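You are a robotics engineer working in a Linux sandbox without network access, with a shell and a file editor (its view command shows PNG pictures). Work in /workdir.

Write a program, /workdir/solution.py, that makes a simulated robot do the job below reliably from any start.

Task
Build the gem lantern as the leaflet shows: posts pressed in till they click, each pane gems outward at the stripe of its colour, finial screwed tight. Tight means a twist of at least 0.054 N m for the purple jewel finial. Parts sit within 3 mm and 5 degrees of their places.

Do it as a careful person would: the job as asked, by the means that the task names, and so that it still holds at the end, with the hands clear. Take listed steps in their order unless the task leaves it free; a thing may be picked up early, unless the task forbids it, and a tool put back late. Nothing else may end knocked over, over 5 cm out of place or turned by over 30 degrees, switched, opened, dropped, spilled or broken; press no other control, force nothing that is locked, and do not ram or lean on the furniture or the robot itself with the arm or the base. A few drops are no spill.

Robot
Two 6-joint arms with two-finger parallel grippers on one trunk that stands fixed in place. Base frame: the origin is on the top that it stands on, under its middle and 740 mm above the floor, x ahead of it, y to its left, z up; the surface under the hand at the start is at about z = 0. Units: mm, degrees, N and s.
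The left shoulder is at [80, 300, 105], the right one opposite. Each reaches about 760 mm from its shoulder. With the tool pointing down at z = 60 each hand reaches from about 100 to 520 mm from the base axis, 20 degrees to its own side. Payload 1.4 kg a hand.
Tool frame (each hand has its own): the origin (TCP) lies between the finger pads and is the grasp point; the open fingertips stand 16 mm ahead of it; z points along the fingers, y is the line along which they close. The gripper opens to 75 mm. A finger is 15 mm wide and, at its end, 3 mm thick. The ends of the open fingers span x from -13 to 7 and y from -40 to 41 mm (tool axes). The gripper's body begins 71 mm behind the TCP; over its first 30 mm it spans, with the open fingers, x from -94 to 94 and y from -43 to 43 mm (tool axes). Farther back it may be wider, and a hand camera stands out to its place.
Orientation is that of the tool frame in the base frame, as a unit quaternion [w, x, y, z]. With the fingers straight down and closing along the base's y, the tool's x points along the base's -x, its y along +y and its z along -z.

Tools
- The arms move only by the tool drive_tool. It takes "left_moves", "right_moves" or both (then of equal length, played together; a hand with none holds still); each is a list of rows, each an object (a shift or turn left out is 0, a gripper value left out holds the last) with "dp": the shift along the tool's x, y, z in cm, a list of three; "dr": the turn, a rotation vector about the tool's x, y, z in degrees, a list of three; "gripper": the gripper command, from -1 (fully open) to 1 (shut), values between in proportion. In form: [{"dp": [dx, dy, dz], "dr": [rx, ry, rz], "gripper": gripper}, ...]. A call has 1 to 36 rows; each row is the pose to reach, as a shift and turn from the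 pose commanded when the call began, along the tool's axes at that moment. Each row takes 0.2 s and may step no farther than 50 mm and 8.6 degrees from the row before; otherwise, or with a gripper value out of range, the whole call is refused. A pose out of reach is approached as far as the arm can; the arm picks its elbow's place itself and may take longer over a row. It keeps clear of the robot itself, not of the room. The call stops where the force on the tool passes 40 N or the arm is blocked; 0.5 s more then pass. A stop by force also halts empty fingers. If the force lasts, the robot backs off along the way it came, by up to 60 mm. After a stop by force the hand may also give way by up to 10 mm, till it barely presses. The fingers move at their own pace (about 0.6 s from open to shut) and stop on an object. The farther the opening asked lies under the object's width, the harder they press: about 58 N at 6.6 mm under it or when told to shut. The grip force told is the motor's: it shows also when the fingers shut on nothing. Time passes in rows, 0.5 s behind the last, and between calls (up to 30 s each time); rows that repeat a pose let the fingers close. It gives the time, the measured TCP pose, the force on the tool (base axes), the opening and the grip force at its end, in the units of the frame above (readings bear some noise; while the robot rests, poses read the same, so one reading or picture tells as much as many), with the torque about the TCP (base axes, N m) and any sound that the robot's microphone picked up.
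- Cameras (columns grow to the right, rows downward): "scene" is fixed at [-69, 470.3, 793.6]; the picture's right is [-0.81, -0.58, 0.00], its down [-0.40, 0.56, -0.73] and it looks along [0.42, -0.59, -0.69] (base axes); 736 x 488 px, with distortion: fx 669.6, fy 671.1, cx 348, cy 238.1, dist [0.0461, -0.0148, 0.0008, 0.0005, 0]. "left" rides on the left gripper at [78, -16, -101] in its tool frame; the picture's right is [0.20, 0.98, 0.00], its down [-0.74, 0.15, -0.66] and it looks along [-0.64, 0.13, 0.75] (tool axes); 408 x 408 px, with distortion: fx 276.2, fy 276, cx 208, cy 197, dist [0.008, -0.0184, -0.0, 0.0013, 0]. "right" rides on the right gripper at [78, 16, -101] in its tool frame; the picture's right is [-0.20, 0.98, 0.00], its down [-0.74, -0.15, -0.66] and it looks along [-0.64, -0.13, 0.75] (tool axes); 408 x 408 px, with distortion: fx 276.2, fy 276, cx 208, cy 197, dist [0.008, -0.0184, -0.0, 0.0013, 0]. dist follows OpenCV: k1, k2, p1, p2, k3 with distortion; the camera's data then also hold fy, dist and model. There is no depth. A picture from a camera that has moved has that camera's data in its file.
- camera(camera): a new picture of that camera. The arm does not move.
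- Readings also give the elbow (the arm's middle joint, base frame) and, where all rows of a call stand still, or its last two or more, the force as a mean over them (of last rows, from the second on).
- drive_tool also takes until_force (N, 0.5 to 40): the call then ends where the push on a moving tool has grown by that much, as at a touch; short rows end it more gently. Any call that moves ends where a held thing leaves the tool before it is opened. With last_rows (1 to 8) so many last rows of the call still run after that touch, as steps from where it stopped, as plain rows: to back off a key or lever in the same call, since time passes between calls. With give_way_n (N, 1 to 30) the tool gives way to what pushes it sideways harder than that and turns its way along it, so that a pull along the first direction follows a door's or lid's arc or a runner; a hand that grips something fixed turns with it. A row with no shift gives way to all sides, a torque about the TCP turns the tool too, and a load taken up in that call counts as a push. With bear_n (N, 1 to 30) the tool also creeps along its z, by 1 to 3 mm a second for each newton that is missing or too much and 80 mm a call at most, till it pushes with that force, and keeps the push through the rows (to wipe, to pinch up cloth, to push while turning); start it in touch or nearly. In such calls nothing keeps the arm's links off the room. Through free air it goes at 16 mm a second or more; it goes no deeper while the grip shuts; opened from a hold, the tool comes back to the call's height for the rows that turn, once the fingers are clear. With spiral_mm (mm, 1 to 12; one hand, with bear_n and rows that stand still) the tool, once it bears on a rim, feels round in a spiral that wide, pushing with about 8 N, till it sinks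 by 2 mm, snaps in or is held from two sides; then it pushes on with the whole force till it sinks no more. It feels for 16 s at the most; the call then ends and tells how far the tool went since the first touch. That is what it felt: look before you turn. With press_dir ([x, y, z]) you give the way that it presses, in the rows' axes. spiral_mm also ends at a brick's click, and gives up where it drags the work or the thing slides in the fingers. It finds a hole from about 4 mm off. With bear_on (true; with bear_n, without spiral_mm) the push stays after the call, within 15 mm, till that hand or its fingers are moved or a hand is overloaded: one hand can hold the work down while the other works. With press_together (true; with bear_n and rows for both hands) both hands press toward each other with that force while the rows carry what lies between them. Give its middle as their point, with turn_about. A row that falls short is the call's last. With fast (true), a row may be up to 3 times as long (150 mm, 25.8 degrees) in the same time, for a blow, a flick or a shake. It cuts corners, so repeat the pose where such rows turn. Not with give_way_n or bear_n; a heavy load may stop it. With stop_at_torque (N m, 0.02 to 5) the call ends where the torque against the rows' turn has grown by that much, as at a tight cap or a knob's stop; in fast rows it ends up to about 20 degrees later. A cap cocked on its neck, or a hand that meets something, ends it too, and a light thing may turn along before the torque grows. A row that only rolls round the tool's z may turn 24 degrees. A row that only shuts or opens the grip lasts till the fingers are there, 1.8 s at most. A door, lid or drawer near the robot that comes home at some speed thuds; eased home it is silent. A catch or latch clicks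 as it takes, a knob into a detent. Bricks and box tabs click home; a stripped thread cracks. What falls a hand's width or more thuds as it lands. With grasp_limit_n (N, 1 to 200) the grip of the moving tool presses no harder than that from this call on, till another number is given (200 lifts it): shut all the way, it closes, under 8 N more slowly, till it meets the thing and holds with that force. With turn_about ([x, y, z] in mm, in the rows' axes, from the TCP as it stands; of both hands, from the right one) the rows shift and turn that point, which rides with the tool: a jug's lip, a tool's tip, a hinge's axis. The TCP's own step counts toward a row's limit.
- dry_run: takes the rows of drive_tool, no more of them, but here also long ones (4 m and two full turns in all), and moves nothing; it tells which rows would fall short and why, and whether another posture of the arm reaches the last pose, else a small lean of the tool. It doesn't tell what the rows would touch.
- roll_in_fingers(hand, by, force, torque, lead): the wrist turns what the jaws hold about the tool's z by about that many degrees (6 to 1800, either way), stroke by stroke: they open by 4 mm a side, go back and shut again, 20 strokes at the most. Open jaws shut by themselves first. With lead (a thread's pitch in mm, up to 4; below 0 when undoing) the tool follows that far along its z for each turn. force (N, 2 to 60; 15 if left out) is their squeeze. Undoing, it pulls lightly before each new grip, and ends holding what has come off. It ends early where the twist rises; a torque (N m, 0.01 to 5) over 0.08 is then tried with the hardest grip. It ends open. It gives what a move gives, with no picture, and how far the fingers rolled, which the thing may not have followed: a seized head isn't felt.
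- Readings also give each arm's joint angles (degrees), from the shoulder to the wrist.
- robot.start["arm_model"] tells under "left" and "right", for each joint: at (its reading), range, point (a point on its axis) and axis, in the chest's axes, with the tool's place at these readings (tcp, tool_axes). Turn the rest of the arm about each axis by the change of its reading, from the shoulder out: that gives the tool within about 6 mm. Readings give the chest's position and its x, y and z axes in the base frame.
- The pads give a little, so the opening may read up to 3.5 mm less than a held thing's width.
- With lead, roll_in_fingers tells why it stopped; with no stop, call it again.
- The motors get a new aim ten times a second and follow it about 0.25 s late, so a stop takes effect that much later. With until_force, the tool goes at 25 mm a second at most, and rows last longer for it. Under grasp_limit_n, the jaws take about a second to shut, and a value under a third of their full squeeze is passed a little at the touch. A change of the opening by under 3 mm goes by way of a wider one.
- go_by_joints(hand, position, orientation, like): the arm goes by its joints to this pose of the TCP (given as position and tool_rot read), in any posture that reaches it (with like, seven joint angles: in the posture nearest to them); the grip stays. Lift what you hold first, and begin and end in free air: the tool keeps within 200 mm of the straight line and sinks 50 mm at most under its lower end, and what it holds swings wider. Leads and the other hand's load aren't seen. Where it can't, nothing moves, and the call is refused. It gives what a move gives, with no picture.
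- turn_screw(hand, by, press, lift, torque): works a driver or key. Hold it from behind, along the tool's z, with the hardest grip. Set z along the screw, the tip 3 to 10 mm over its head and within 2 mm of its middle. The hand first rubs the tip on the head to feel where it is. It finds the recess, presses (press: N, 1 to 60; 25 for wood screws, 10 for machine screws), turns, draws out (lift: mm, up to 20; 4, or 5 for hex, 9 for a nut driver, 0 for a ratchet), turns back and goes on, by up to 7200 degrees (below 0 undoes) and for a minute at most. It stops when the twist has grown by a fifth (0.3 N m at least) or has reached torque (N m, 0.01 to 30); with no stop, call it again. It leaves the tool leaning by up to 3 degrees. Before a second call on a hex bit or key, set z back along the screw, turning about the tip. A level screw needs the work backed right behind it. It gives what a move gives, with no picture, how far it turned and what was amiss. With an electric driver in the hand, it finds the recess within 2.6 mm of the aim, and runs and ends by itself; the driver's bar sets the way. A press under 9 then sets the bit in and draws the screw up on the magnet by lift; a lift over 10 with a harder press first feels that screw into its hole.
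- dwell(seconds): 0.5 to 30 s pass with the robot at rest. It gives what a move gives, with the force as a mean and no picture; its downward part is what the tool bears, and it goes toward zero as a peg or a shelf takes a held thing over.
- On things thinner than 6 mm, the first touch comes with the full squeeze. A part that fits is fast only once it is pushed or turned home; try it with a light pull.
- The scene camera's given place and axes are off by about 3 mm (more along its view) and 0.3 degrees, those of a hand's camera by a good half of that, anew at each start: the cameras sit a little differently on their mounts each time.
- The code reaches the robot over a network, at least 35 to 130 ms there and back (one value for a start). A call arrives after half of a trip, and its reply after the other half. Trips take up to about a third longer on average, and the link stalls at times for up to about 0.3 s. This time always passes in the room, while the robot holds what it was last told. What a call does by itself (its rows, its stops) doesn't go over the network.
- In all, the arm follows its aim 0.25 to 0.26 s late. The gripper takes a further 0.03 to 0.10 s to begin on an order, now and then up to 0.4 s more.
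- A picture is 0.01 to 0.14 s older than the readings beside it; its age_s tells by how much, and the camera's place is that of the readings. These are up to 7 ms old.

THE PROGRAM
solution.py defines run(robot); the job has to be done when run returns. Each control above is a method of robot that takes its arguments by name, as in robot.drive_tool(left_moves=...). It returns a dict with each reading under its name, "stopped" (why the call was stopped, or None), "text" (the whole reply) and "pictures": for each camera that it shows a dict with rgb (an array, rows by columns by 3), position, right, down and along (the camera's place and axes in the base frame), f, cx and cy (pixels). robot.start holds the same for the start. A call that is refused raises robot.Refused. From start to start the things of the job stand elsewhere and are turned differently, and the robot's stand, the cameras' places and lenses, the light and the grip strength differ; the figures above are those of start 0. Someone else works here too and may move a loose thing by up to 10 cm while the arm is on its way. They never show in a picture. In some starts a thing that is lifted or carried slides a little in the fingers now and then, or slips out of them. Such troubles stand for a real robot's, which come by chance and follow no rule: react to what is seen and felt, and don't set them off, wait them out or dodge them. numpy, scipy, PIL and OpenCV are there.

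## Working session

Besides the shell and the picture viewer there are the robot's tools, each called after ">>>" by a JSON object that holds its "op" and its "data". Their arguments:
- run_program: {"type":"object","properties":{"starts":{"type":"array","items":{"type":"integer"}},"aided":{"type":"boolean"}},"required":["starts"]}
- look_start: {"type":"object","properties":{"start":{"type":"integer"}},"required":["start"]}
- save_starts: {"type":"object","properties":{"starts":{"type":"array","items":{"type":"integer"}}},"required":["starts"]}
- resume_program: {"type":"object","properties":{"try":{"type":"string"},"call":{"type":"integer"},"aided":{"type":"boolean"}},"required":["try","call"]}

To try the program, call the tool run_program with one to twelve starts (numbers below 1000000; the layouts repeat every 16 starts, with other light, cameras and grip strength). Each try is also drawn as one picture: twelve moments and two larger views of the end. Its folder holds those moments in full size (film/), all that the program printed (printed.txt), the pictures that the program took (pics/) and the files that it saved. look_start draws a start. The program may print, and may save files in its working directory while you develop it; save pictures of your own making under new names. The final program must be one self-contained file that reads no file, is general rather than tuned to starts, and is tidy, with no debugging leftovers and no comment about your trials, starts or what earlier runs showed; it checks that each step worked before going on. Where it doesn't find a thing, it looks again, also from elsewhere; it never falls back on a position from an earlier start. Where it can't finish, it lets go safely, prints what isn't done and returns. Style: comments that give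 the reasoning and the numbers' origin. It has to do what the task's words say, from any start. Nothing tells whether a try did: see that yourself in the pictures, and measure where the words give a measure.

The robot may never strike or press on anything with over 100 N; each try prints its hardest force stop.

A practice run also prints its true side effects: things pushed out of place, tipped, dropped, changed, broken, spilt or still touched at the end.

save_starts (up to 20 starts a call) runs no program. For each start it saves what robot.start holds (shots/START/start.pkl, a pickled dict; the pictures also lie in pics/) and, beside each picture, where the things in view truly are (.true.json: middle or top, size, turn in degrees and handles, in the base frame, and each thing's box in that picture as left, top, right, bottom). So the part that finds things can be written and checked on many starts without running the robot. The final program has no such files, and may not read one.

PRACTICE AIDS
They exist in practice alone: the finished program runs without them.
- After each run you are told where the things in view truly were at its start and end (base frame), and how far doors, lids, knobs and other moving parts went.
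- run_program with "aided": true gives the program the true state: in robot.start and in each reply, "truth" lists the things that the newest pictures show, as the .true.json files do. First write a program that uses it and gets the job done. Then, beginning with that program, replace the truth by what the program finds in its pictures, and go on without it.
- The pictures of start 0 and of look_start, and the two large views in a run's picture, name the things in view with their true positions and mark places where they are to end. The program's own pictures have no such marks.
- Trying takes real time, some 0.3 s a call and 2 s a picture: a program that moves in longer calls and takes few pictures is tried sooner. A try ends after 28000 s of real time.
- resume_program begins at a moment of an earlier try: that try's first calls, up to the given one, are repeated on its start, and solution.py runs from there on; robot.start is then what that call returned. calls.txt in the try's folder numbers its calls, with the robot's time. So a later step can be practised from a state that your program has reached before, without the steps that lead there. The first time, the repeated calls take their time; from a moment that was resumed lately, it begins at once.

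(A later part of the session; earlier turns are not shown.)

```bash
cd /workdir && cat src/75_scout.py src/80_plan.py
```

```text
class Scout:
    """Looks: gets its bearings, finds the parts and measures them from close by."""

    def __init__(self, world, arms):
        self.world, self.arms = world, arms

    def viewpoint(self, hand, points, distance, swing, ignore=None):
        """The cost and the joint angles of a hand's best view of some points.

        The tool points at the first from about this distance, `swing` degrees round from the
        arm's side.
        """
        world = self.world
        toward = points[0] - at(world.links(hand)[0])
        yaws, pitches, extra = grid(np.arange(-90, 91, 15), np.arange(-30, 61, 10), (0, 40, 90, 150))
        poses = hold(points[0], np.degrees(np.arctan2(toward[1], toward[0])) + yaws, pitches)
        at(poses)[:] -= (distance + extra)[:, None] * poses[:, :3, 2]
        joints = world.joints_for(hand, poses)
        cost = np.abs(yaws - swing) / 30 + np.abs(pitches) / 25 + extra / 30
        # Parts that are not found yet stand up to 75 mm high.
        usable = np.flatnonzero((joint_room(joints) > 4) & (at(poses)[:, 2] > 100))
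        if len(usable):
            gaps = Obstacles(world, hand, other_parked=True).hand_gap(joints[usable], FULL_OPEN)
            usable = usable[gaps > min(distance / 4, 39)]
        if not len(usable):
            return np.inf, None
        others = [(part.shape, world.pose(part)) for part in world.known() if part is not ignore]
        for point in points:
            cost[usable] += 3 * (cast(others, point, at(poses[usable] @ world.mount[hand]) - point)[0] < 1)
        best = usable[cost[usable].argmin()]
        return cost[best], joints[best]

    def look_at(self, points, distance, swing=0, ignore=None, hands=HANDS):
        """A picture by the hand that gets the best view, or None if neither gets one."""
        options = {hand: self.viewpoint(hand, points, distance, swing, ignore) for hand in hands}
        hand = min(hands, key=lambda hand: options[hand][0] + norm(points[0] - at(self.world.tool(hand))) / 400)
        if options[hand][1] is None:
            return None
        self.arms[OTHER[hand]].park()
        self.arms[hand].travel(options[hand][1], FULL_OPEN)
        return self.world.look(hand)

    def close_ups(self, part, pose):
        """Pictures from two or three sides of a place where a part may be."""
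        points = [carry(pose, part.shape.middle), carry(pose, [0, 0, 3])]
        for swing in (-45, 45, 0):
            picture = self.look_at(points, 90, swing, part)
            if picture:
                yield picture

    def sweep(self):
        """Pictures of the whole table, with the raised arms swung to ever other sides."""
        for heading in (ASIDE, 35, -75):
            for arm in self.arms.values():
                arm.park(heading)
            yield self.world.snap("scene")

    def survey(self, near):
        """Pictures by the hands of one stretch of the table after another."""
        xs, ys = grid((-170, 0, 170), range(-450, 401, 170))
        for point in sorted(np.c_[xs, ys, np.full(len(xs), 25.0)], key=lambda point: norm(point - near)):
            picture = self.look_at([point], 200)
            if picture:
                yield picture

    def get_bearings(self):
        """Finds the board by its plinth and learns the errors of both arms there."""
        world = self.world
        for hand, arm in self.arms.items():
            start = world.joints[hand]
            arm.follow(joint_path([start, raised(start, 20), TUCKED])[0], FULL_OPEN)
        home = shift(0, 0, PLINTH_TOP)
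        for picture in self.sweep():
            rough = plinth_in(picture, world.camera(picture))
            if rough is None:
                continue
            world.stand = home @ inv(rough) @ world.stand
            world.put(world.plinth, home, [12, 12, 0, 0, 0, 3])
            if (world.measure(picture, world.plinth) or 0) >= 0.55:
                break
        else:
            raise Stuck("the plinth is nowhere to be seen")
        world.stand = home @ inv(world.pose(world.plinth)) @ world.stand
        world.put(world.plinth, home, [0.3, 0.3, 0, 0, 0, 0.1])
        world.plinth.built = True
        # Posts and panes are expected in the board's rack and holders; each is looked at before it
        # is taken.
        for post, y in zip(world.posts, RACK_Y):
            world.put(post, shift(RACK_X, y, RACK_TOP), [0.7, 0.7, 0.1, 0.3, 0.3, 1.5])
        self.fill_holders(STRIPE_YAW)
        world.measure(picture, world.plinth)
        world.measure(picture)
        views = [world.view(picture)]
        self.find_leaflet()
        for hand in HANDS:
            panes = np.array([HOLDER_X, SIDE[hand] * 250, 60])
            for point, distance, swing in ((at(home), 220, 0), (at(home), 150, 50), (at(home), 130, -50),
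                                           (panes, 170, 0)):
                picture = self.look_at([point], distance, swing, world.plinth, [hand])
                views += [world.view(picture)] if picture else []
        hues = unit([sum(face_hue(view, pose) for view in views) for pose in HOLDERS])
        self.fill_holders(max(itertools.permutations(STRIPE_YAW), key=lambda colours: np.sum(
            hues * unit([PAINT_TONE[PAINTS.index(colour + " gems"), 1:] for colour in colours]))))

    def fill_holders(self, colours):
        for colour, pose in zip(colours, HOLDERS):
            self.world.put(self.world.panes[colour], pose, [1, 1, 0.1, 0.1, 1.5, 0.7])

    def find_leaflet(self):
        """The leaflet stands somewhere behind the board, within reach of the wrists."""
        best = Fit(0, 0, shift(BOARD_X[1] + 20, 0, 0))
        for picture in self.sweep():
            view = self.world.view(picture)
            best = ranked([best, *(fit(view, LEAFLET, shift(x, y, 0), [15, 20, 0, 0, 0, 5])
                                   for x, y in zip(*grid((200, 255), range(-150, 151, 50))))])[0]
            if best.share > 0.65:
                break
        self.world.put(self.world.leaflet, best.pose, np.zeros(6))

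    def check_loose_parts(self, needed):
        """Makes sure where the parts are that lie about: somebody may have moved one."""
        world = self.world
        loose = [part for part in (world.roof, world.candle, world.finial) if not part.built and not part.base]
        picture = world.look("scene")
        for part in loose:
            if part in world.known():
                share = world.track(picture, part)
                if share is not None and share < 0.4:
                    part.hint = spot_of(world, part)
                    world.forget(part)
        for part in dict.fromkeys([*loose, needed]):
            if part not in world.known():
                self.find(part)

    def find(self, part):
        """Searches for a part: at its hint, in the scene's pictures, and then with the hands."""
        world = self.world
        near = np.zeros(3)
        if part.hint:
            pose = world.pose(part.hint.base) @ part.hint.pose
            if self.confirm(part, pose, part.hint.base):
                return
            near = at(pose)
        tried = []
        for picture in itertools.chain(self.sweep(), self.survey(near)):
            view = world.view(picture)
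            for sighting in ranked(fits_at(view, part, patch)[0]
                                   for patch in patches_in(view, part, world.stand[0, 3])):
                place = carry(sighting.pose, part.shape.bulk)
                if sighting.merit > 7 and sighting.share > 0.62 and all(norm(place - old) > 25 for old in tried):
                    tried.append(place)
                    if self.examine(part, sighting.pose):
                        return
        raise Stuck(f"the {part.name} is nowhere to be seen")

    def confirm(self, part, pose, base):
        """Tells whether a part is at about a pose after all, and believes so if it is."""
        world = self.world
        world.put(part, pose, [2, 2, 2, 2, 2, 5], base)
        shares = []
        for picture in self.close_ups(part, pose):
            shares += filter(None, [world.track(picture, part)])
            if len(shares) == 2 or min(shares, default=1) < 0.45:
                break
        if shares and np.mean(shares) > 0.66:
            return True
        world.forget(part)
        return False

    def examine(self, part, rough):
        """Works out from close by whether a part is there and how it lies; believes so if it is."""
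        world = self.world
        fits, seen = [], 0
        for picture in self.close_ups(part, rough):
            view = world.view(picture)
            if seen:
                again = [fit(view, part.shape, old.pose, [2, 2, 1, 3, 3, 5]) for old in fits[:12]]
                fits = ranked(new._replace(merit=new.merit + old.merit) for old, new in zip(fits, again))
            else:
                place = carry(rough, part.shape.bulk)
                patches = [patch for patch in patches_in(view, part, world.stand[0, 3])
                           if 8 < norm((patch - place)[:2]) < 40]
                fits = ranked(one for patch in [place, *patches[:1]] for one in fits_at(view, part, patch))
            seen = seen + 1 if fits[0].share > 0.62 else 0
            if seen == 2:
                world.put(part, fits[0].pose, [2, 2, 1.5, 2, 2, 4])
                world.measure(picture, part)
                return True
        return False


# ---------------------------------------------------------------- choosing hands and grasps

class Grip:
    """How a kind of part is held.

    `points` are places for the pads (forward, up; the best first), `yaws` suit its faces, `opening` is what the
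    fingers come and go with, and `squeeze` is in N. Where the kit keeps the part upright in a
    rack or holder, it stands `sunk` that deep.
    """

    def __init__(self, points, yaws, pitch, width, opening, squeeze, sunk=0):
        self.yaws, self.width, self.opening = np.array(yaws), width, opening
        self.squeeze, self.sunk = squeeze, sunk
        pitches = np.arange(-pitch, pitch + 1, 5)
        variants = np.vstack([hold([ahead, 0, up], 0, pitches) for ahead, up in points])
        self.grasps = yawed(self.yaws)[:, None] @ variants


ROUND, SQUARE = range(0, 360, 15), range(0, 360, 90)
JEWEL = 20.0  # height of the finial's widest part
GRIPS = {"candle": Grip([(0, 23)], ROUND, 120, 38, 54, 30),
         "post": Grip([(0, 85), (-5, 85), (5, 85)], SQUARE, 120, 18, 34, 200, TENON),
         "pane": Grip(itertools.product((0, -12, 12, -23), (64, 54, 44, 74, 84)), (-90, 90), 60, 3.5, 16,
                      200, HOLDER_TOP - BOARD_TOP),
         "roof": Grip([(0, 46)], SQUARE, 60, 28, 46, 200),
         "finial": Grip([(0, JEWEL)], ROUND, 120, 25, 42, 20)}
# A place for a part: its pose relative to a base part, how far it goes down into something there,
# and by how many degrees the hand must be able to turn it clockwise.
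Spot = collections.namedtuple("Spot", "base pose depth twist", defaults=(0, 0))
Move = collections.namedtuple("Move", "cost hand grasp spot")
REGRASP = 3.0  # the cost of setting a part down and taking it anew


def spot_of(world, part):
    """The spot at which a part rests now."""
    pose = world.pose(part)
    depth = POST_HEIGHT if part.kind == "pane" and part.base else GRIPS[part.kind].sunk
    return Spot(part.base, inv(world.pose(part.base)) @ pose, depth if tilt_of(pose) < 30 else 0)


def lift_from(spot):
    """How far a part has to rise to be free; over the posts the arm has little height to spare."""
    return float(np.clip(spot.depth + 12, 28, POST_HEIGHT + 8))


def lifted(pose, height, lean=0.0):
    """A part's pose some way above its rest.

    An upright hand can't reach as high as a pane has to go. The 5 mm funnels let the pane lean as
    it enters; below them it may use only half of the grooves' 1.4 mm of play, or it would jam.
    """
    limit = np.degrees(np.arctan2(0.7, POST_HEIGHT - 5 - height)) * np.clip(height / 60, 0, 1)
    return shift(UP * height) @ pose @ about(1, np.clip(lean, -limit, limit))


def best_lean(world, hand, pose, lift, grasps):
    """For each grasp, the lean that serves best on the way up, and the joints' room with it."""
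    leans = np.array([0, -3, 3, -6, 6, -9, 9] if lift > 60 else [0])
    heights = (0, 76, 82, 88, lift) if lift > 60 else (0, lift)
    room = np.array([np.min([joint_room(world.joints_for(hand, lifted(pose, height, lean) @ grasps))
                             for height in heights], 0) for lean in leans])
    best = (np.minimum(room, 5).T - np.abs(leans) / 10).argmax(-1)
    return leans[best], np.choose(best, room)


def grasp_costs(world, part, spot):
    """How awkward each hand, yaw and variant is for a part at a spot; infinite where impossible."""
    grip = GRIPS[part.kind]
    pose, lift = world.pose(spot.base) @ spot.pose, lift_from(spot)
    grasps = grip.grasps.reshape(-1, 4, 4)
    tools = pose @ grasps
    pads = carry(grasps, [[0, 0, PAD]])[:, 0]
    # The pads close about level, the tool points downward, and the part stays clear of the palm.
    sound = ((np.abs(tools[:, 2, 1]) < 0.4) & (tools[:, 2, 2] < -0.3)
             & (carry(inv(grasps), part.shape.corners)[..., 2].min(1) > -56))
    costs = np.full((len(HANDS), len(tools)), np.inf)
    for cost, hand in zip(costs, HANDS):
        lean, room = best_lean(world, hand, pose, lift, grasps)
        usable = np.flatnonzero(sound & (room > 1))
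        if len(usable):
            obstacles = Obstacles(world, hand, [part], other_parked=True)
            joints = [world.joints_for(hand, shift(UP * z) @ tools[usable]) for z in (0, min(lift, 35))]
            gap = np.min([obstacles.hand_gap(rows, grip.opening) for rows in joints], 0)
            awkward = (((180 - tilt_of(tools[usable])) / 45)**2 + 3 * np.abs(tools[usable, 2, 1])
                       + (lean[usable] / 10)**2 + np.maximum(60 - joints[0][:, 2], 0) / 60
                       + 2 / room[usable] + 2 / np.maximum(gap, 1) + norm(pads[usable] - pads[0]) / 100)
            cost[usable] = np.where(gap > 1.5, awkward, np.inf)
    costs = costs.reshape(len(HANDS), len(grip.yaws), -1)
    steps = int(spot.twist * len(grip.yaws) / 360)
    return np.max([np.roll(costs, step, axis=1) for step in range(steps + 1)], 0)


def best_move(part, here, there, spot):
    """The best one grasp for both ends of a move, given the costs at each of them."""
    grip = GRIPS[part.kind]
    total = here[:, :, None] + there[:, None]
    if part.kind == "pane":  # all other parts look the same from each of their yaws
        total[:, ~np.eye(len(grip.yaws), dtype=bool)] = np.inf
    hand, first, second, variant = np.unravel_index(total.argmin(), total.shape)
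    return Move(total.min(), HANDS[hand], grip.grasps[first, variant],
                spot._replace(pose=spot.pose @ yawed(grip.yaws[second] - grip.yaws[first])))


def slot(world, colour):
    """A pane's place between two posts, gems outward."""
    return Spot(world.plinth, yawed(STRIPE_YAW[colour]) @ shift(SOCKET, 0, 0), POST_HEIGHT)


def stops_for(world, part):
    """Spots where a part can be set down, to be taken anew by another hand or grasp."""
    others = [other for other in world.known() if other is not part]
    if part.kind == "pane":
        spots = [slot(world, colour) for colour in STRIPE_YAW if all(post.built for post in world.posts)]
        spots += [Spot(None, shift(at(holder)), GRIPS["pane"].sunk) for holder in HOLDERS]
        return [spot._replace(pose=spot.pose @ yawed(facing)) for spot in spots for facing in (0, 180)
                if all(norm(at(world.pose(other)) - at(world.pose(spot.base) @ spot.pose)) > 20
                       for other in others)]
    things = [(STAND, world.stand)] + [(other.shape, world.pose(other)) for other in others]
    taken = np.vstack([BOARD.point[BOARD.solid > 0]] + [carry(pose, shape.point) for shape, pose in things])
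    places = np.stack(grid(np.arange(-200, 130, 20), np.arange(-360, 361, 20), [0]), 1)
    size = 90 if part.kind in ("roof", "post") else 35
    room = np.array([norm((taken - place)[:, :2]).min() for place in places]) - size
    room[(np.abs(over_board(places)) < size) | (norm(places - at(world.pose(world.plinth))) < 100)] = -999
    attitudes = [] if part.kind == "post" else [np.eye(4)]
    lying = shift(-at(world.pose(part))) @ world.pose(part) @ shift(-part.shape.bulk)
    if tilt_of(lying) > 45:
        attitudes += [yawed(yaw) @ lying for yaw in range(0, 360, 60)]
    spots = []
    for y in (0, -200, 200):  # about 330 mm ahead of the robot, a hand can take most attitudes
        best = (np.minimum(room, 60) - norm(places - carry(world.stand, [330, y, 0])) / 5).argmax()
        spots += [Spot(None, resting(part.shape, shift(places[best]) @ attitude))
                  for attitude in attitudes if room[best] > 8]
    return spots


def plan(world, part, goal):
    """The cheapest chain of moves that takes a part to a goal; empty if there is none."""
    spots = [goal, spot_of(world, part), *stops_for(world, part)]

    @functools.cache
    def costs_at(k):
        return grasp_costs(world, part, spots[k])

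    order = itertools.count()
    queue = [(0.0, next(order), 1, [])]
    done = set()
    while queue:
        total, _, here, moves = heapq.heappop(queue)
        if here == 0:
            return moves
        if here in done:
            continue
        done.add(here)
        for k in sorted(set(range(len(spots))) - done):
            move = best_move(part, costs_at(here), costs_at(k), spots[k])
            if np.isfinite(move.cost):
                heapq.heappush(queue, (total + move.cost + REGRASP * (k > 0), next(order), k, moves + [move]))
            if k == 0 and move.cost < REGRASP + 1:
                break
    return []
```

```bash
cd /workdir && cat src/85_handle.py src/90_screw.py src/95_run.py
```

```text
# ---------------------------------------------------------------- picking and placing

# Where to try next when a part meets a rim: once more where it is seen to belong, then round about.
RETRIES = [(0, 0), (0, 0), (1, 2), (-1, -2), (2, -1), (-2, 1), (0, 0), (-2, -3), (2, 3)]


def is_seated(world, part, goal):
    """Whether a part is measured within the task's 3 mm and 5 degrees, less a margin for error."""
    error = inv(goal) @ world.pose(part)
    angle = tilt_of(error) if part.kind in ("candle", "finial") else norm(rotvec(error))
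    return norm(carry(error, part.shape.middle) - part.shape.middle) < 2.7 and angle < 4


class Transfer:
    """One hand takes one part to one spot."""

    def __init__(self, world, arm, part, move):
        self.world, self.arm, self.part = world, arm, part
        self.grasp, self.spot, self.grip = move.grasp, move.spot, GRIPS[part.kind]
        self.origin = spot_of(world, part)
        self.lean = 0.0
        self.slack = 0.0  # the strain that joint friction alone makes on the way down

    def run(self):
        try:
            self.pick()
            try:
                self.seat()
            except Stuck:
                self.put_back()
                raise
            self.release()
        except Lost:
            self.back_off()
            raise

    def goal(self):
        return self.world.pose(self.spot.base) @ self.spot.pose

    def above(self, tool, pose):
        """The tool raised until its fingertips clear the part, if that stands at a pose."""
        depth = carry(pose, self.part.shape.corners)[:, 2].max() - carry(tool, [0, 0, 2 * PAD])[2]
        return self.arm.reachable(shift(UP * max(depth + 12, 0)) @ tool)

    def sight(self):
        """The resting part's pose in a new picture; it is lost if its edges don't show."""
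        share = self.world.track(self.world.look(self.arm.hand), self.part)
        if share is not None and share < 0.5:
            raise Lost(self.part)
        return self.world.pose(self.part)

    def pick(self):
        world, arm, part = self.world, self.arm, self.part
        arm.travel(self.above(world.pose(part) @ self.grasp, world.pose(part)), self.grip.opening)
        rest = self.sight()
        arm.line(self.above(rest @ self.grasp, rest))
        for limit in (12, 22):  # a first stop may be joint friction
            stopped = arm.line(rest @ self.grasp, 10, touching=True, until_force=limit)
            rest = self.sight()
            if not stopped:
                break
        else:
            raise Lost(part)
        arm.settle(rest @ self.grasp, within=1.0)
        self.origin = spot_of(world, part)
        arm.grip(0, self.grip.squeeze, touching=True, rows=6)
        if not -3 < arm.width() - self.grip.width < 4:
            raise Lost(part)
        # Flat pads set the part's place between them; along them it stays where it was seen.
        error = inv(arm.pose()) @ rest @ self.grasp
        error = shift(at(error) * [1, 0, 1]) @ turn(rotvec(error) * [0, 1, 0])
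        world.attach(part, arm.hand, self.grasp @ inv(error), [0.6, 0.3, 0.6, 0.5, 0.8, 0.7])
        lift = lift_from(self.origin)
        lean = best_lean(world, arm.hand, rest, lift, world.grasp(part))[0]
        self.bring([lifted(rest, lift * t, lean) for t in eased(int(lift / 6) + 4)])

    def bring(self, poses, touching=False, push=0, **options):
        """Leads the held part through poses, one to a row, pushing it down with some newtons."""
        grasp = self.world.grasp(self.part)
        aims = [self.arm.aim_for(pose @ grasp, -push * UP, at(pose)) for pose in poses]
        return self.arm.drive(self.arm.rows_to(aims[0], 6) + aims[1:] + aims[-1:] * 2,
                              touching=touching, **options)

    def hover(self, pose):
        """Carries the part to a pose and looks how it sits in the fingers now."""
        world, arm = self.world, self.arm
        arm.travel(arm.reachable(pose @ world.grasp(self.part)))
        world.loosen(self.part, [0.7, 0.1, 1.0, 0.1, 1.0, 0.1])
        self.watch()
        world.measure(world.look("scene"), self.part)

    def watch(self):
        self.world.track(self.world.look(self.arm.hand), self.part)

    def height(self):
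        """How far the part is above its goal."""
        return at(self.world.pose(self.part))[2] - at(self.goal())[2]

    def tool_at(self, height, aside=(0, 0)):
        return shift(aside, 0) @ lifted(self.goal(), height, self.lean) @ self.world.grasp(self.part)

    def align(self, height, aside=(0, 0)):
        self.arm.settle(self.tool_at(height, aside), at(inv(self.world.grasp(self.part))), 0.7)

    def strain(self, height):
        """By how many mm the part is held back from a height, with 3 N counted as another mm."""
        return self.height() - height + self.arm.force()[2] / 3

    def lower(self, height, aside=(0, 0)):
        """Lowers the part gently; tells whether it got there without meeting anything."""
        self.arm.line(self.tool_at(height, aside), 3, touching=True)
        return self.strain(height) - self.slack < 3.2

    def approach(self, aside=(0, 0)):
        """Brings the part to just over the rim of its spot, with a last look on the way."""
        self.arm.line(self.tool_at(self.spot.depth + 7, aside), 6)
        self.watch()
        self.align(self.spot.depth + 3, aside)
        self.slack = max(self.arm.force()[2] / 3, 0)

    def enter(self, feel=False):
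        """Gets the part past the rim of its spot, by short pecks or else by feeling round."""
        depth = self.spot.depth
        for aside in RETRIES:
            self.approach(aside)
            if self.lower(depth - 3.5, aside) and self.lower(depth - 7, aside):
                return
            if feel:
                self.align(depth + 3, aside)
                self.arm.drive([self.arm.aim] * 3, touching=True, bear_n=4, spiral_mm=4,
                               press_dir=(-self.arm.pose()[2, :3]).tolist())
                self.arm.relax()
                if self.height() < depth - 5:
                    return
        raise Stuck(f"the {self.part.name} doesn't go in")

    def land(self):
        """Lowers the part until it bears on something."""
        for height in (2, 0, -2, -4):
            if not self.lower(height):
                break

    def seat(self):
        special = {"post": self.seat_post, "pane": self.seat_pane, "finial": self.seat_finial}
        if self.spot.base and self.part.kind in special:
            special[self.part.kind]()
            return
        self.hover(lifted(self.goal(), self.spot.depth + 16))
        if self.spot.depth:
            self.enter()
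        else:
            self.approach()
        self.land()

    def seat_post(self):
        self.hover(lifted(self.goal(), TENON + 14))
        self.arm.heard = ""
        self.enter(feel=True)
        self.lower(0.5)
        for force in (8, 14, 22, 30):  # the catch takes between 4 and 8 N
            if "snap" not in self.arm.heard:
                pose = lifted(self.goal(), min(self.height(), 2))
                self.bring([pose], True, force)
                self.bring([pose], True)
        if "snap" not in self.arm.heard:
            raise Stuck(f"{self.part.name} doesn't click")

    def seat_pane(self):
        world, arm = self.world, self.arm
        lift = lift_from(self.spot)
        self.lean = best_lean(world, arm.hand, self.goal(), lift, world.grasp(self.part))[0]
        self.hover(lifted(self.goal(), lift + 3, self.lean))
        for aside in RETRIES:
            if self.thread_pane(np.multiply(aside, 0.7)) and self.slide_pane():
                self.land()
                return
            self.rise()
            self.watch()
        raise Stuck(f"the {self.part.name} doesn't go in")

    def thread_pane(self, aside):
        """Gets the pane's lower corners into the grooves, one after the other.

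        The pane has only half a mm to spare in width. Tipped by 6 degrees, its lower corner is
        dipped between the posts and pushed home; that groove then guides the other corner in.
        """
        world, arm = self.world, self.arm
        grasp = world.grasp(self.part)

        def cornered(side, height, tip, outward):
            return (shift(aside, 0) @ lifted(self.goal(), POST_HEIGHT + height, self.lean)
                    @ shift(0, side * outward, 0) @ pivot([0, side * PANE_EDGE, 0], about(0, -side * tip)))

        keys = np.array([(4, 6, -2.5), (-4, 6, -2.5), (-4, 6, 4), (-5, 0, 4), (-10, 0, 2)])
        side = max((-1, 1), key=lambda side: joint_room(
            world.joints_for(arm.hand, cornered(side, *keys[0]) @ grasp)))
        arm.settle(cornered(side, *keys[0]) @ grasp, at(inv(grasp)), 0.8)
        self.slack = max(arm.force()[2] / 3, 0)
        self.bring([cornered(side, *(np.interp(t, range(5), key) for key in keys.T))
                    for t in np.linspace(0, 4, 17)], True)
        return self.strain(POST_HEIGHT - 10) - self.slack < 5 and self.lower(POST_HEIGHT - 16)

    def slide_pane(self):
        """Slides the pane down, if it is seen to stand in both grooves; tells whether it got there."""
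        self.watch()
        edges = [[0, side * PANE_EDGE, 0] for side in (-1, 1)]
        if np.abs(carry(inv(self.goal()) @ self.world.pose(self.part), edges)[:, 0]).max() > 5:
            return False
        for limit in (10, 20):  # a first stop may be joint friction
            top = self.height()
            if not self.bring([lifted(self.goal(), top + (4 - top) * t, self.lean) for t in eased(16)],
                              True, until_force=limit):
                break
        return self.height() < 12

    def seat_finial(self):
        """Sets the finial on the stud and turns it, wobbling a little, until the thread takes."""
        for yaw in (-self.spot.twist, 0):
            self.hover(lifted(self.goal() @ yawed(yaw), STUD + 14))
        for wobble in (1.5, 3, 3, 4.5):
            self.approach()
            self.lower(STUD - 1)
            pose = lifted(self.goal(), self.height() - 1)
            self.bring([shift(carry(yawed(720 * t), [wobble * np.sin(np.pi * t), 0, 0])) @ pose
                        @ yawed(-self.spot.twist * t) for t in np.linspace(0, 1, 18)], True, 2.5)
            if self.on_stud():
                return
            self.bring([lifted(self.world.pose(self.part), 8)], True)
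        raise Stuck("the finial doesn't take the thread")

    def on_stud(self):
        """Whether the stud holds the finial back when the hand is led 5 mm to either side."""
        pose, side = self.world.pose(self.part), self.arm.pose()[:3, 1]
        places = []
        for way in (5, -5):
            self.bring([shift(way * side) @ pose], True)
            self.watch()
            places.append((at(self.world.pose(self.part)) - at(self.goal())) @ side)
        self.bring([pose], True)
        return places[0] - places[1] < 3.5 and abs(np.mean(places)) < 2

    def rise(self):
        """Draws the held part straight out of its spot."""
        low, lift = self.height(), lift_from(self.spot)
        if low < lift and norm((at(self.world.pose(self.part)) - at(self.goal()))[:2]) < 20:
            self.bring([lifted(self.goal(), low + (lift - low) * t, self.lean)
                        for t in eased(int((lift - low) / 6) + 4)])

    def put_back(self):
        """Returns the part to where it was taken from."""
        self.rise()
        self.spot, self.lean = self.origin, 0.0
        self.seat()
        self.release()

    def release(self):
        """Lets go, withdraws, and looks where the part has come to rest."""
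        world, arm, part = self.world, self.arm, self.part
        rest = lifted(self.goal(), THREAD) if self.spot.twist else self.goal()
        arm.grip(self.grip.opening, touching=True)
        arm.relax()
        world.put(part, rest, [1, 1, 1.5, 1, 1, 1.5], self.spot.base)
        world.loosen(world.plinth, [0.3, 0.3, 0, 0, 0, 0.2])
        arm.line(self.above(arm.pose(), rest), 10)
        self.sight()

    def back_off(self):
        """Withdraws the empty hand. A lost part is likeliest at the nearer end of its way."""
        world, arm, part = self.world, self.arm, self.part
        part.hint = min(self.origin, self.spot, key=lambda spot: norm(
            (at(world.pose(spot.base) @ spot.pose) - at(arm.pose()))[:2]))
        world.forget(part)
        arm.grip(self.grip.opening, touching=True)
        arm.relax()
        arm.line(self.above(arm.pose(), world.pose(part.hint.base) @ part.hint.pose), 10)


# ---------------------------------------------------------------- screwing the finial down

class Screw:
    """Turns the finial clockwise, stroke by stroke, about the stud.

    No upright hand reaches that high, so the leaning hand goes round the stud as a whole.
    """

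    STEP = 7.5  # degrees a row
    # With a squeeze of 20 N the pads slip at about 0.25 N m, well before the lantern would turn.
    # The twist readings scatter by 0.025 N m, so twice the 0.054 N m that is asked has to show.
    SQUEEZE, TIGHT = 20, 0.11

    def __init__(self, world, arms):
        self.world, self.finial = world, world.finial
        _, hand, self.pitch, self.yaws = max(self.strokes(), key=lambda stroke: stroke[0],
                                             default=(0, None, 0, []))
        if len(self.yaws) < 5:
            raise Stuck("neither hand can turn the finial")
        self.arm = arms[hand]
        arms[OTHER[hand]].park()

    def seat(self):
        return self.world.pose(self.world.roof) @ shift(0, 0, KNOB_TOP)

    def gap(self):
        """How far the finial still stands above the roof's knob."""
        return at(self.world.pose(self.finial))[2] - at(self.seat())[2]

    def tools(self, yaws, pitch, gap):
        return hold(at(self.seat()) + UP * (JEWEL + gap), np.asarray(yaws), pitch)

    def strokes(self):
        """For each hand and pitch, runs of yaws that are in reach and clear, each with its merit."""
        world = self.world
        for hand, pitch in itertools.product(HANDS, range(0, 61, 5)):
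            toward = at(self.seat()) - at(world.links(hand)[0])
            swings = np.arange(105, -106, -self.STEP)
            yaws = np.degrees(np.arctan2(toward[1], toward[0])) + swings
            low, high = (world.joints_for(hand, self.tools(yaws, pitch, gap)) for gap in (0, THREAD + 4))
            clear = np.minimum(joint_room(low), joint_room(high)) > 3
            if clear.any():
                obstacles = Obstacles(world, hand, [self.finial], other_parked=True)
                clear[clear] = obstacles.hand_gap(low[clear], GRIPS["finial"].opening) > 3
            for first, count in itertools.product(range(len(yaws)), range(5, 18, 2)):
                run = slice(first, first + count)
                if clear[run].sum() == count:
                    yield count - pitch / 5 - abs(swings[run].mean()) / 30, hand, pitch, yaws[run]

    def aims(self, yaws, push=0.0):
        tools = self.tools(yaws, self.pitch, np.clip(self.gap(), 0, THREAD))
        return [self.arm.aim_for(tool, -push * UP, at(self.seat())) for tool in tools]

    def sight(self):
        share = self.world.track(self.world.look(self.arm.hand), self.finial)
        off = norm((at(self.world.pose(self.finial)) - at(self.seat()))[:2])
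        if (share is not None and share < 0.4) or off > 4:
            raise Lost(self.finial)

    def take(self):
        self.arm.grip(0, self.SQUEEZE, touching=True, rows=1)

    def go_back(self):
        """Opens the fingers and returns to the stroke's start; notes how far the finial was turned."""
        world, arm = self.world, self.arm
        turned = max(wrap(self.yaws[0] - yaw_of(arm.pose() @ about(1, self.pitch - 180.0))), 0)
        aims = self.aims(np.linspace(self.yaws[0] - turned, self.yaws[0], int(turned / self.STEP) + 2))
        arm.drive([arm.aim] + arm.rows_to(aims[0], 6) + aims[1:] + aims[-1:] * 2, 36, touching=True)
        arm.relax()
        gap = max(self.gap() - THREAD_PITCH * turned / 360, 0)
        yaw = yaw_of(inv(self.seat()) @ world.pose(self.finial)) - turned
        world.put(self.finial, lifted(self.seat() @ yawed(yaw), gap), [0.3, 0.3, 0.5, 0.5, 0.5, 10], world.roof)

    def stroke(self):
        """One stroke; tells whether it met resistance. A light push keeps the roof from lifting."""
        self.take()
        aims = self.aims(self.yaws, 2.5)
        stopped = self.arm.drive(self.arm.rows_to(aims[0], 6) + aims[1:] + aims[-1:], touching=True,
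                                 stop_at_torque=0.13)
        resisted = bool(stopped) or self.twist() > 0.15
        if self.arm.width() < GRIPS["finial"].width - 6:
            raise Lost(self.finial)
        self.go_back()
        return resisted

    def twist(self):
        return self.world.reply[self.arm.hand + "_ft_torque"][2]

    def twists(self, span):
        """Turns on in small steps and yields the twist at each, as a mean of several readings."""
        for aim in self.aims(self.yaws[0] - np.arange(5, span + 1, 5), 2.5 if self.arm.width() < 30 else 0):
            readings = []
            for _ in range(4):
                self.arm.drive(self.arm.rows_to(aim, 6), touching=True)
                readings.append(self.twist())
            yield np.mean(readings)

    def holding_twist(self):
        """The twist that the finial bears, beyond what the same turn reads with open fingers."""
        idle = np.mean(list(self.twists(15)))
        self.go_back()
        self.take()
        twists = [0.0]
        for twist in self.twists(min(self.yaws[0] - self.yaws[-1], 45)):
            twists.append(twist - idle)
            if min(twists[-2:]) > self.TIGHT:
                break
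        self.go_back()
        return min(twists[-2:])

    def run(self):
        """Returns the twist that the finial was seen to bear."""
        world, arm = self.world, self.arm
        arm.travel(arm.reachable(self.tools(self.yaws[0], self.pitch, 36)), GRIPS["finial"].opening)
        try:
            self.sight()
            arm.line(self.tools(self.yaws[0], self.pitch, self.gap()), 10)
            span = self.yaws[0] - self.yaws[-1]
            for count in range(int(2 * 360 * THREAD / THREAD_PITCH / span)):
                if count % 3 == 0:
                    self.sight()
                if self.stroke() or (self.gap() < 0.3 and count % 3 == 2):
                    twist = self.holding_twist()
                    if twist > self.TIGHT:
                        return twist
            raise Stuck("the finial doesn't get tight")
        except Lost:
            self.finial.hint = spot_of(world, self.finial)
            world.forget(self.finial)
            raise
        finally:
            arm.grip(GRIPS["finial"].opening, touching=True)
            arm.relax()
            arm.line(arm.reachable(shift(UP * 36) @ arm.pose()), 10)


# ---------------------------------------------------------------- the job

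class Builder:
    """Takes the leaflet's steps in their order."""

    def __init__(self, robot):
        self.world = World(robot)
        self.arms = {hand: Arm(self.world, hand) for hand in HANDS}
        self.scout = Scout(self.world, self.arms)

    def build(self):
        world = self.world
        if not world.plinth.built:
            self.scout.get_bearings()
        self.install(world.candle, Spot(world.plinth, shift(0, 0, -RECESS_DEPTH), RECESS_DEPTH))
        # The sockets farthest from the rack come first, so that no post is carried over another.
        for post, quarter in zip(world.posts, (3, 2, 0, 1)):
            self.install(post, Spot(world.plinth, QUARTERS[quarter] @ shift(SOCKET, SOCKET, 0), TENON))
        # Within a step the order is free; it decides which slots and holders a pane can rest in.
        for step in (("yellow", "blue"), ("red", "green")):
            for colour in min(itertools.permutations(step), key=self.effort):
                self.install(world.panes[colour], slot(world, colour))
        self.install(world.roof, Spot(world.plinth, shift(0, 0, POST_HEIGHT - TRAY_DEPTH), TRAY_DEPTH))
        self.install(world.finial, Spot(world.roof, shift(0, 0, KNOB_TOP), STUD, 60))

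    def effort(self, colours):
        """The cost of putting two panes in, one after the other."""
        world = self.world
        first, second = (world.panes[colour] for colour in colours)
        goal, kept = slot(world, colours[0]), (first.base, first.anchor)
        plans = [plan(world, first, goal)]
        first.base, first.anchor = goal.base, goal.pose
        plans.append(plan(world, second, slot(world, colours[1])))
        first.base, first.anchor = kept
        return sum(sum(move.cost + REGRASP for move in moves) or 99 for moves in plans)

    def install(self, part, goal):
        """Gets a part into its place, starting anew from wherever it is after each mishap."""
        failures = []
        for _ in range(14):
            if part.built:
                return
            try:
                self.scout.check_loose_parts(part)
                part.built = self.advance(part, goal)
            except Lost as lost:
                print(f"{lost}; looking for it".capitalize())
            except Stuck as stuck:
                print(str(stuck).capitalize())
                failures.append(stuck)
                if len(failures) == 3 or any(arm.load() for arm in self.arms.values()):
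                    raise
        raise Stuck(f"the {part.name} doesn't stay in its place")

    def advance(self, part, goal):
        """Makes a part's next move; tells whether that finished it."""
        world = self.world
        if not (part.kind == "finial" and part.base):
            moves = plan(world, part, goal)
            if not moves:
                raise Stuck(f"neither hand can take the {part.name} to its place")
            self.arms[OTHER[moves[0].hand]].park()
            Transfer(world, self.arms[moves[0].hand], part, moves[0]).run()
            if len(moves) > 1:
                return False
            goal = moves[0].spot
        if part.kind == "finial":
            print(f"The finial bears a twist of {Screw(world, self.arms).run():.2f} N m")
        return is_seated(world, part, world.pose(goal.base) @ goal.pose)

    def stand_clear(self):
        for arm in self.arms.values():
            arm.park()


def run(robot):
    builder = Builder(robot)
    try:
        builder.build()
    except (Stuck, robot.Refused) as trouble:
        print(f"Gave up: {trouble}")
    builder.stand_clear()
    world = builder.world
    missing = [part.name for part in world.parts if not part.built and part is not world.leaflet]
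    print("Not done: " + ", ".join(missing) if missing else "Done: the lantern is built")
```

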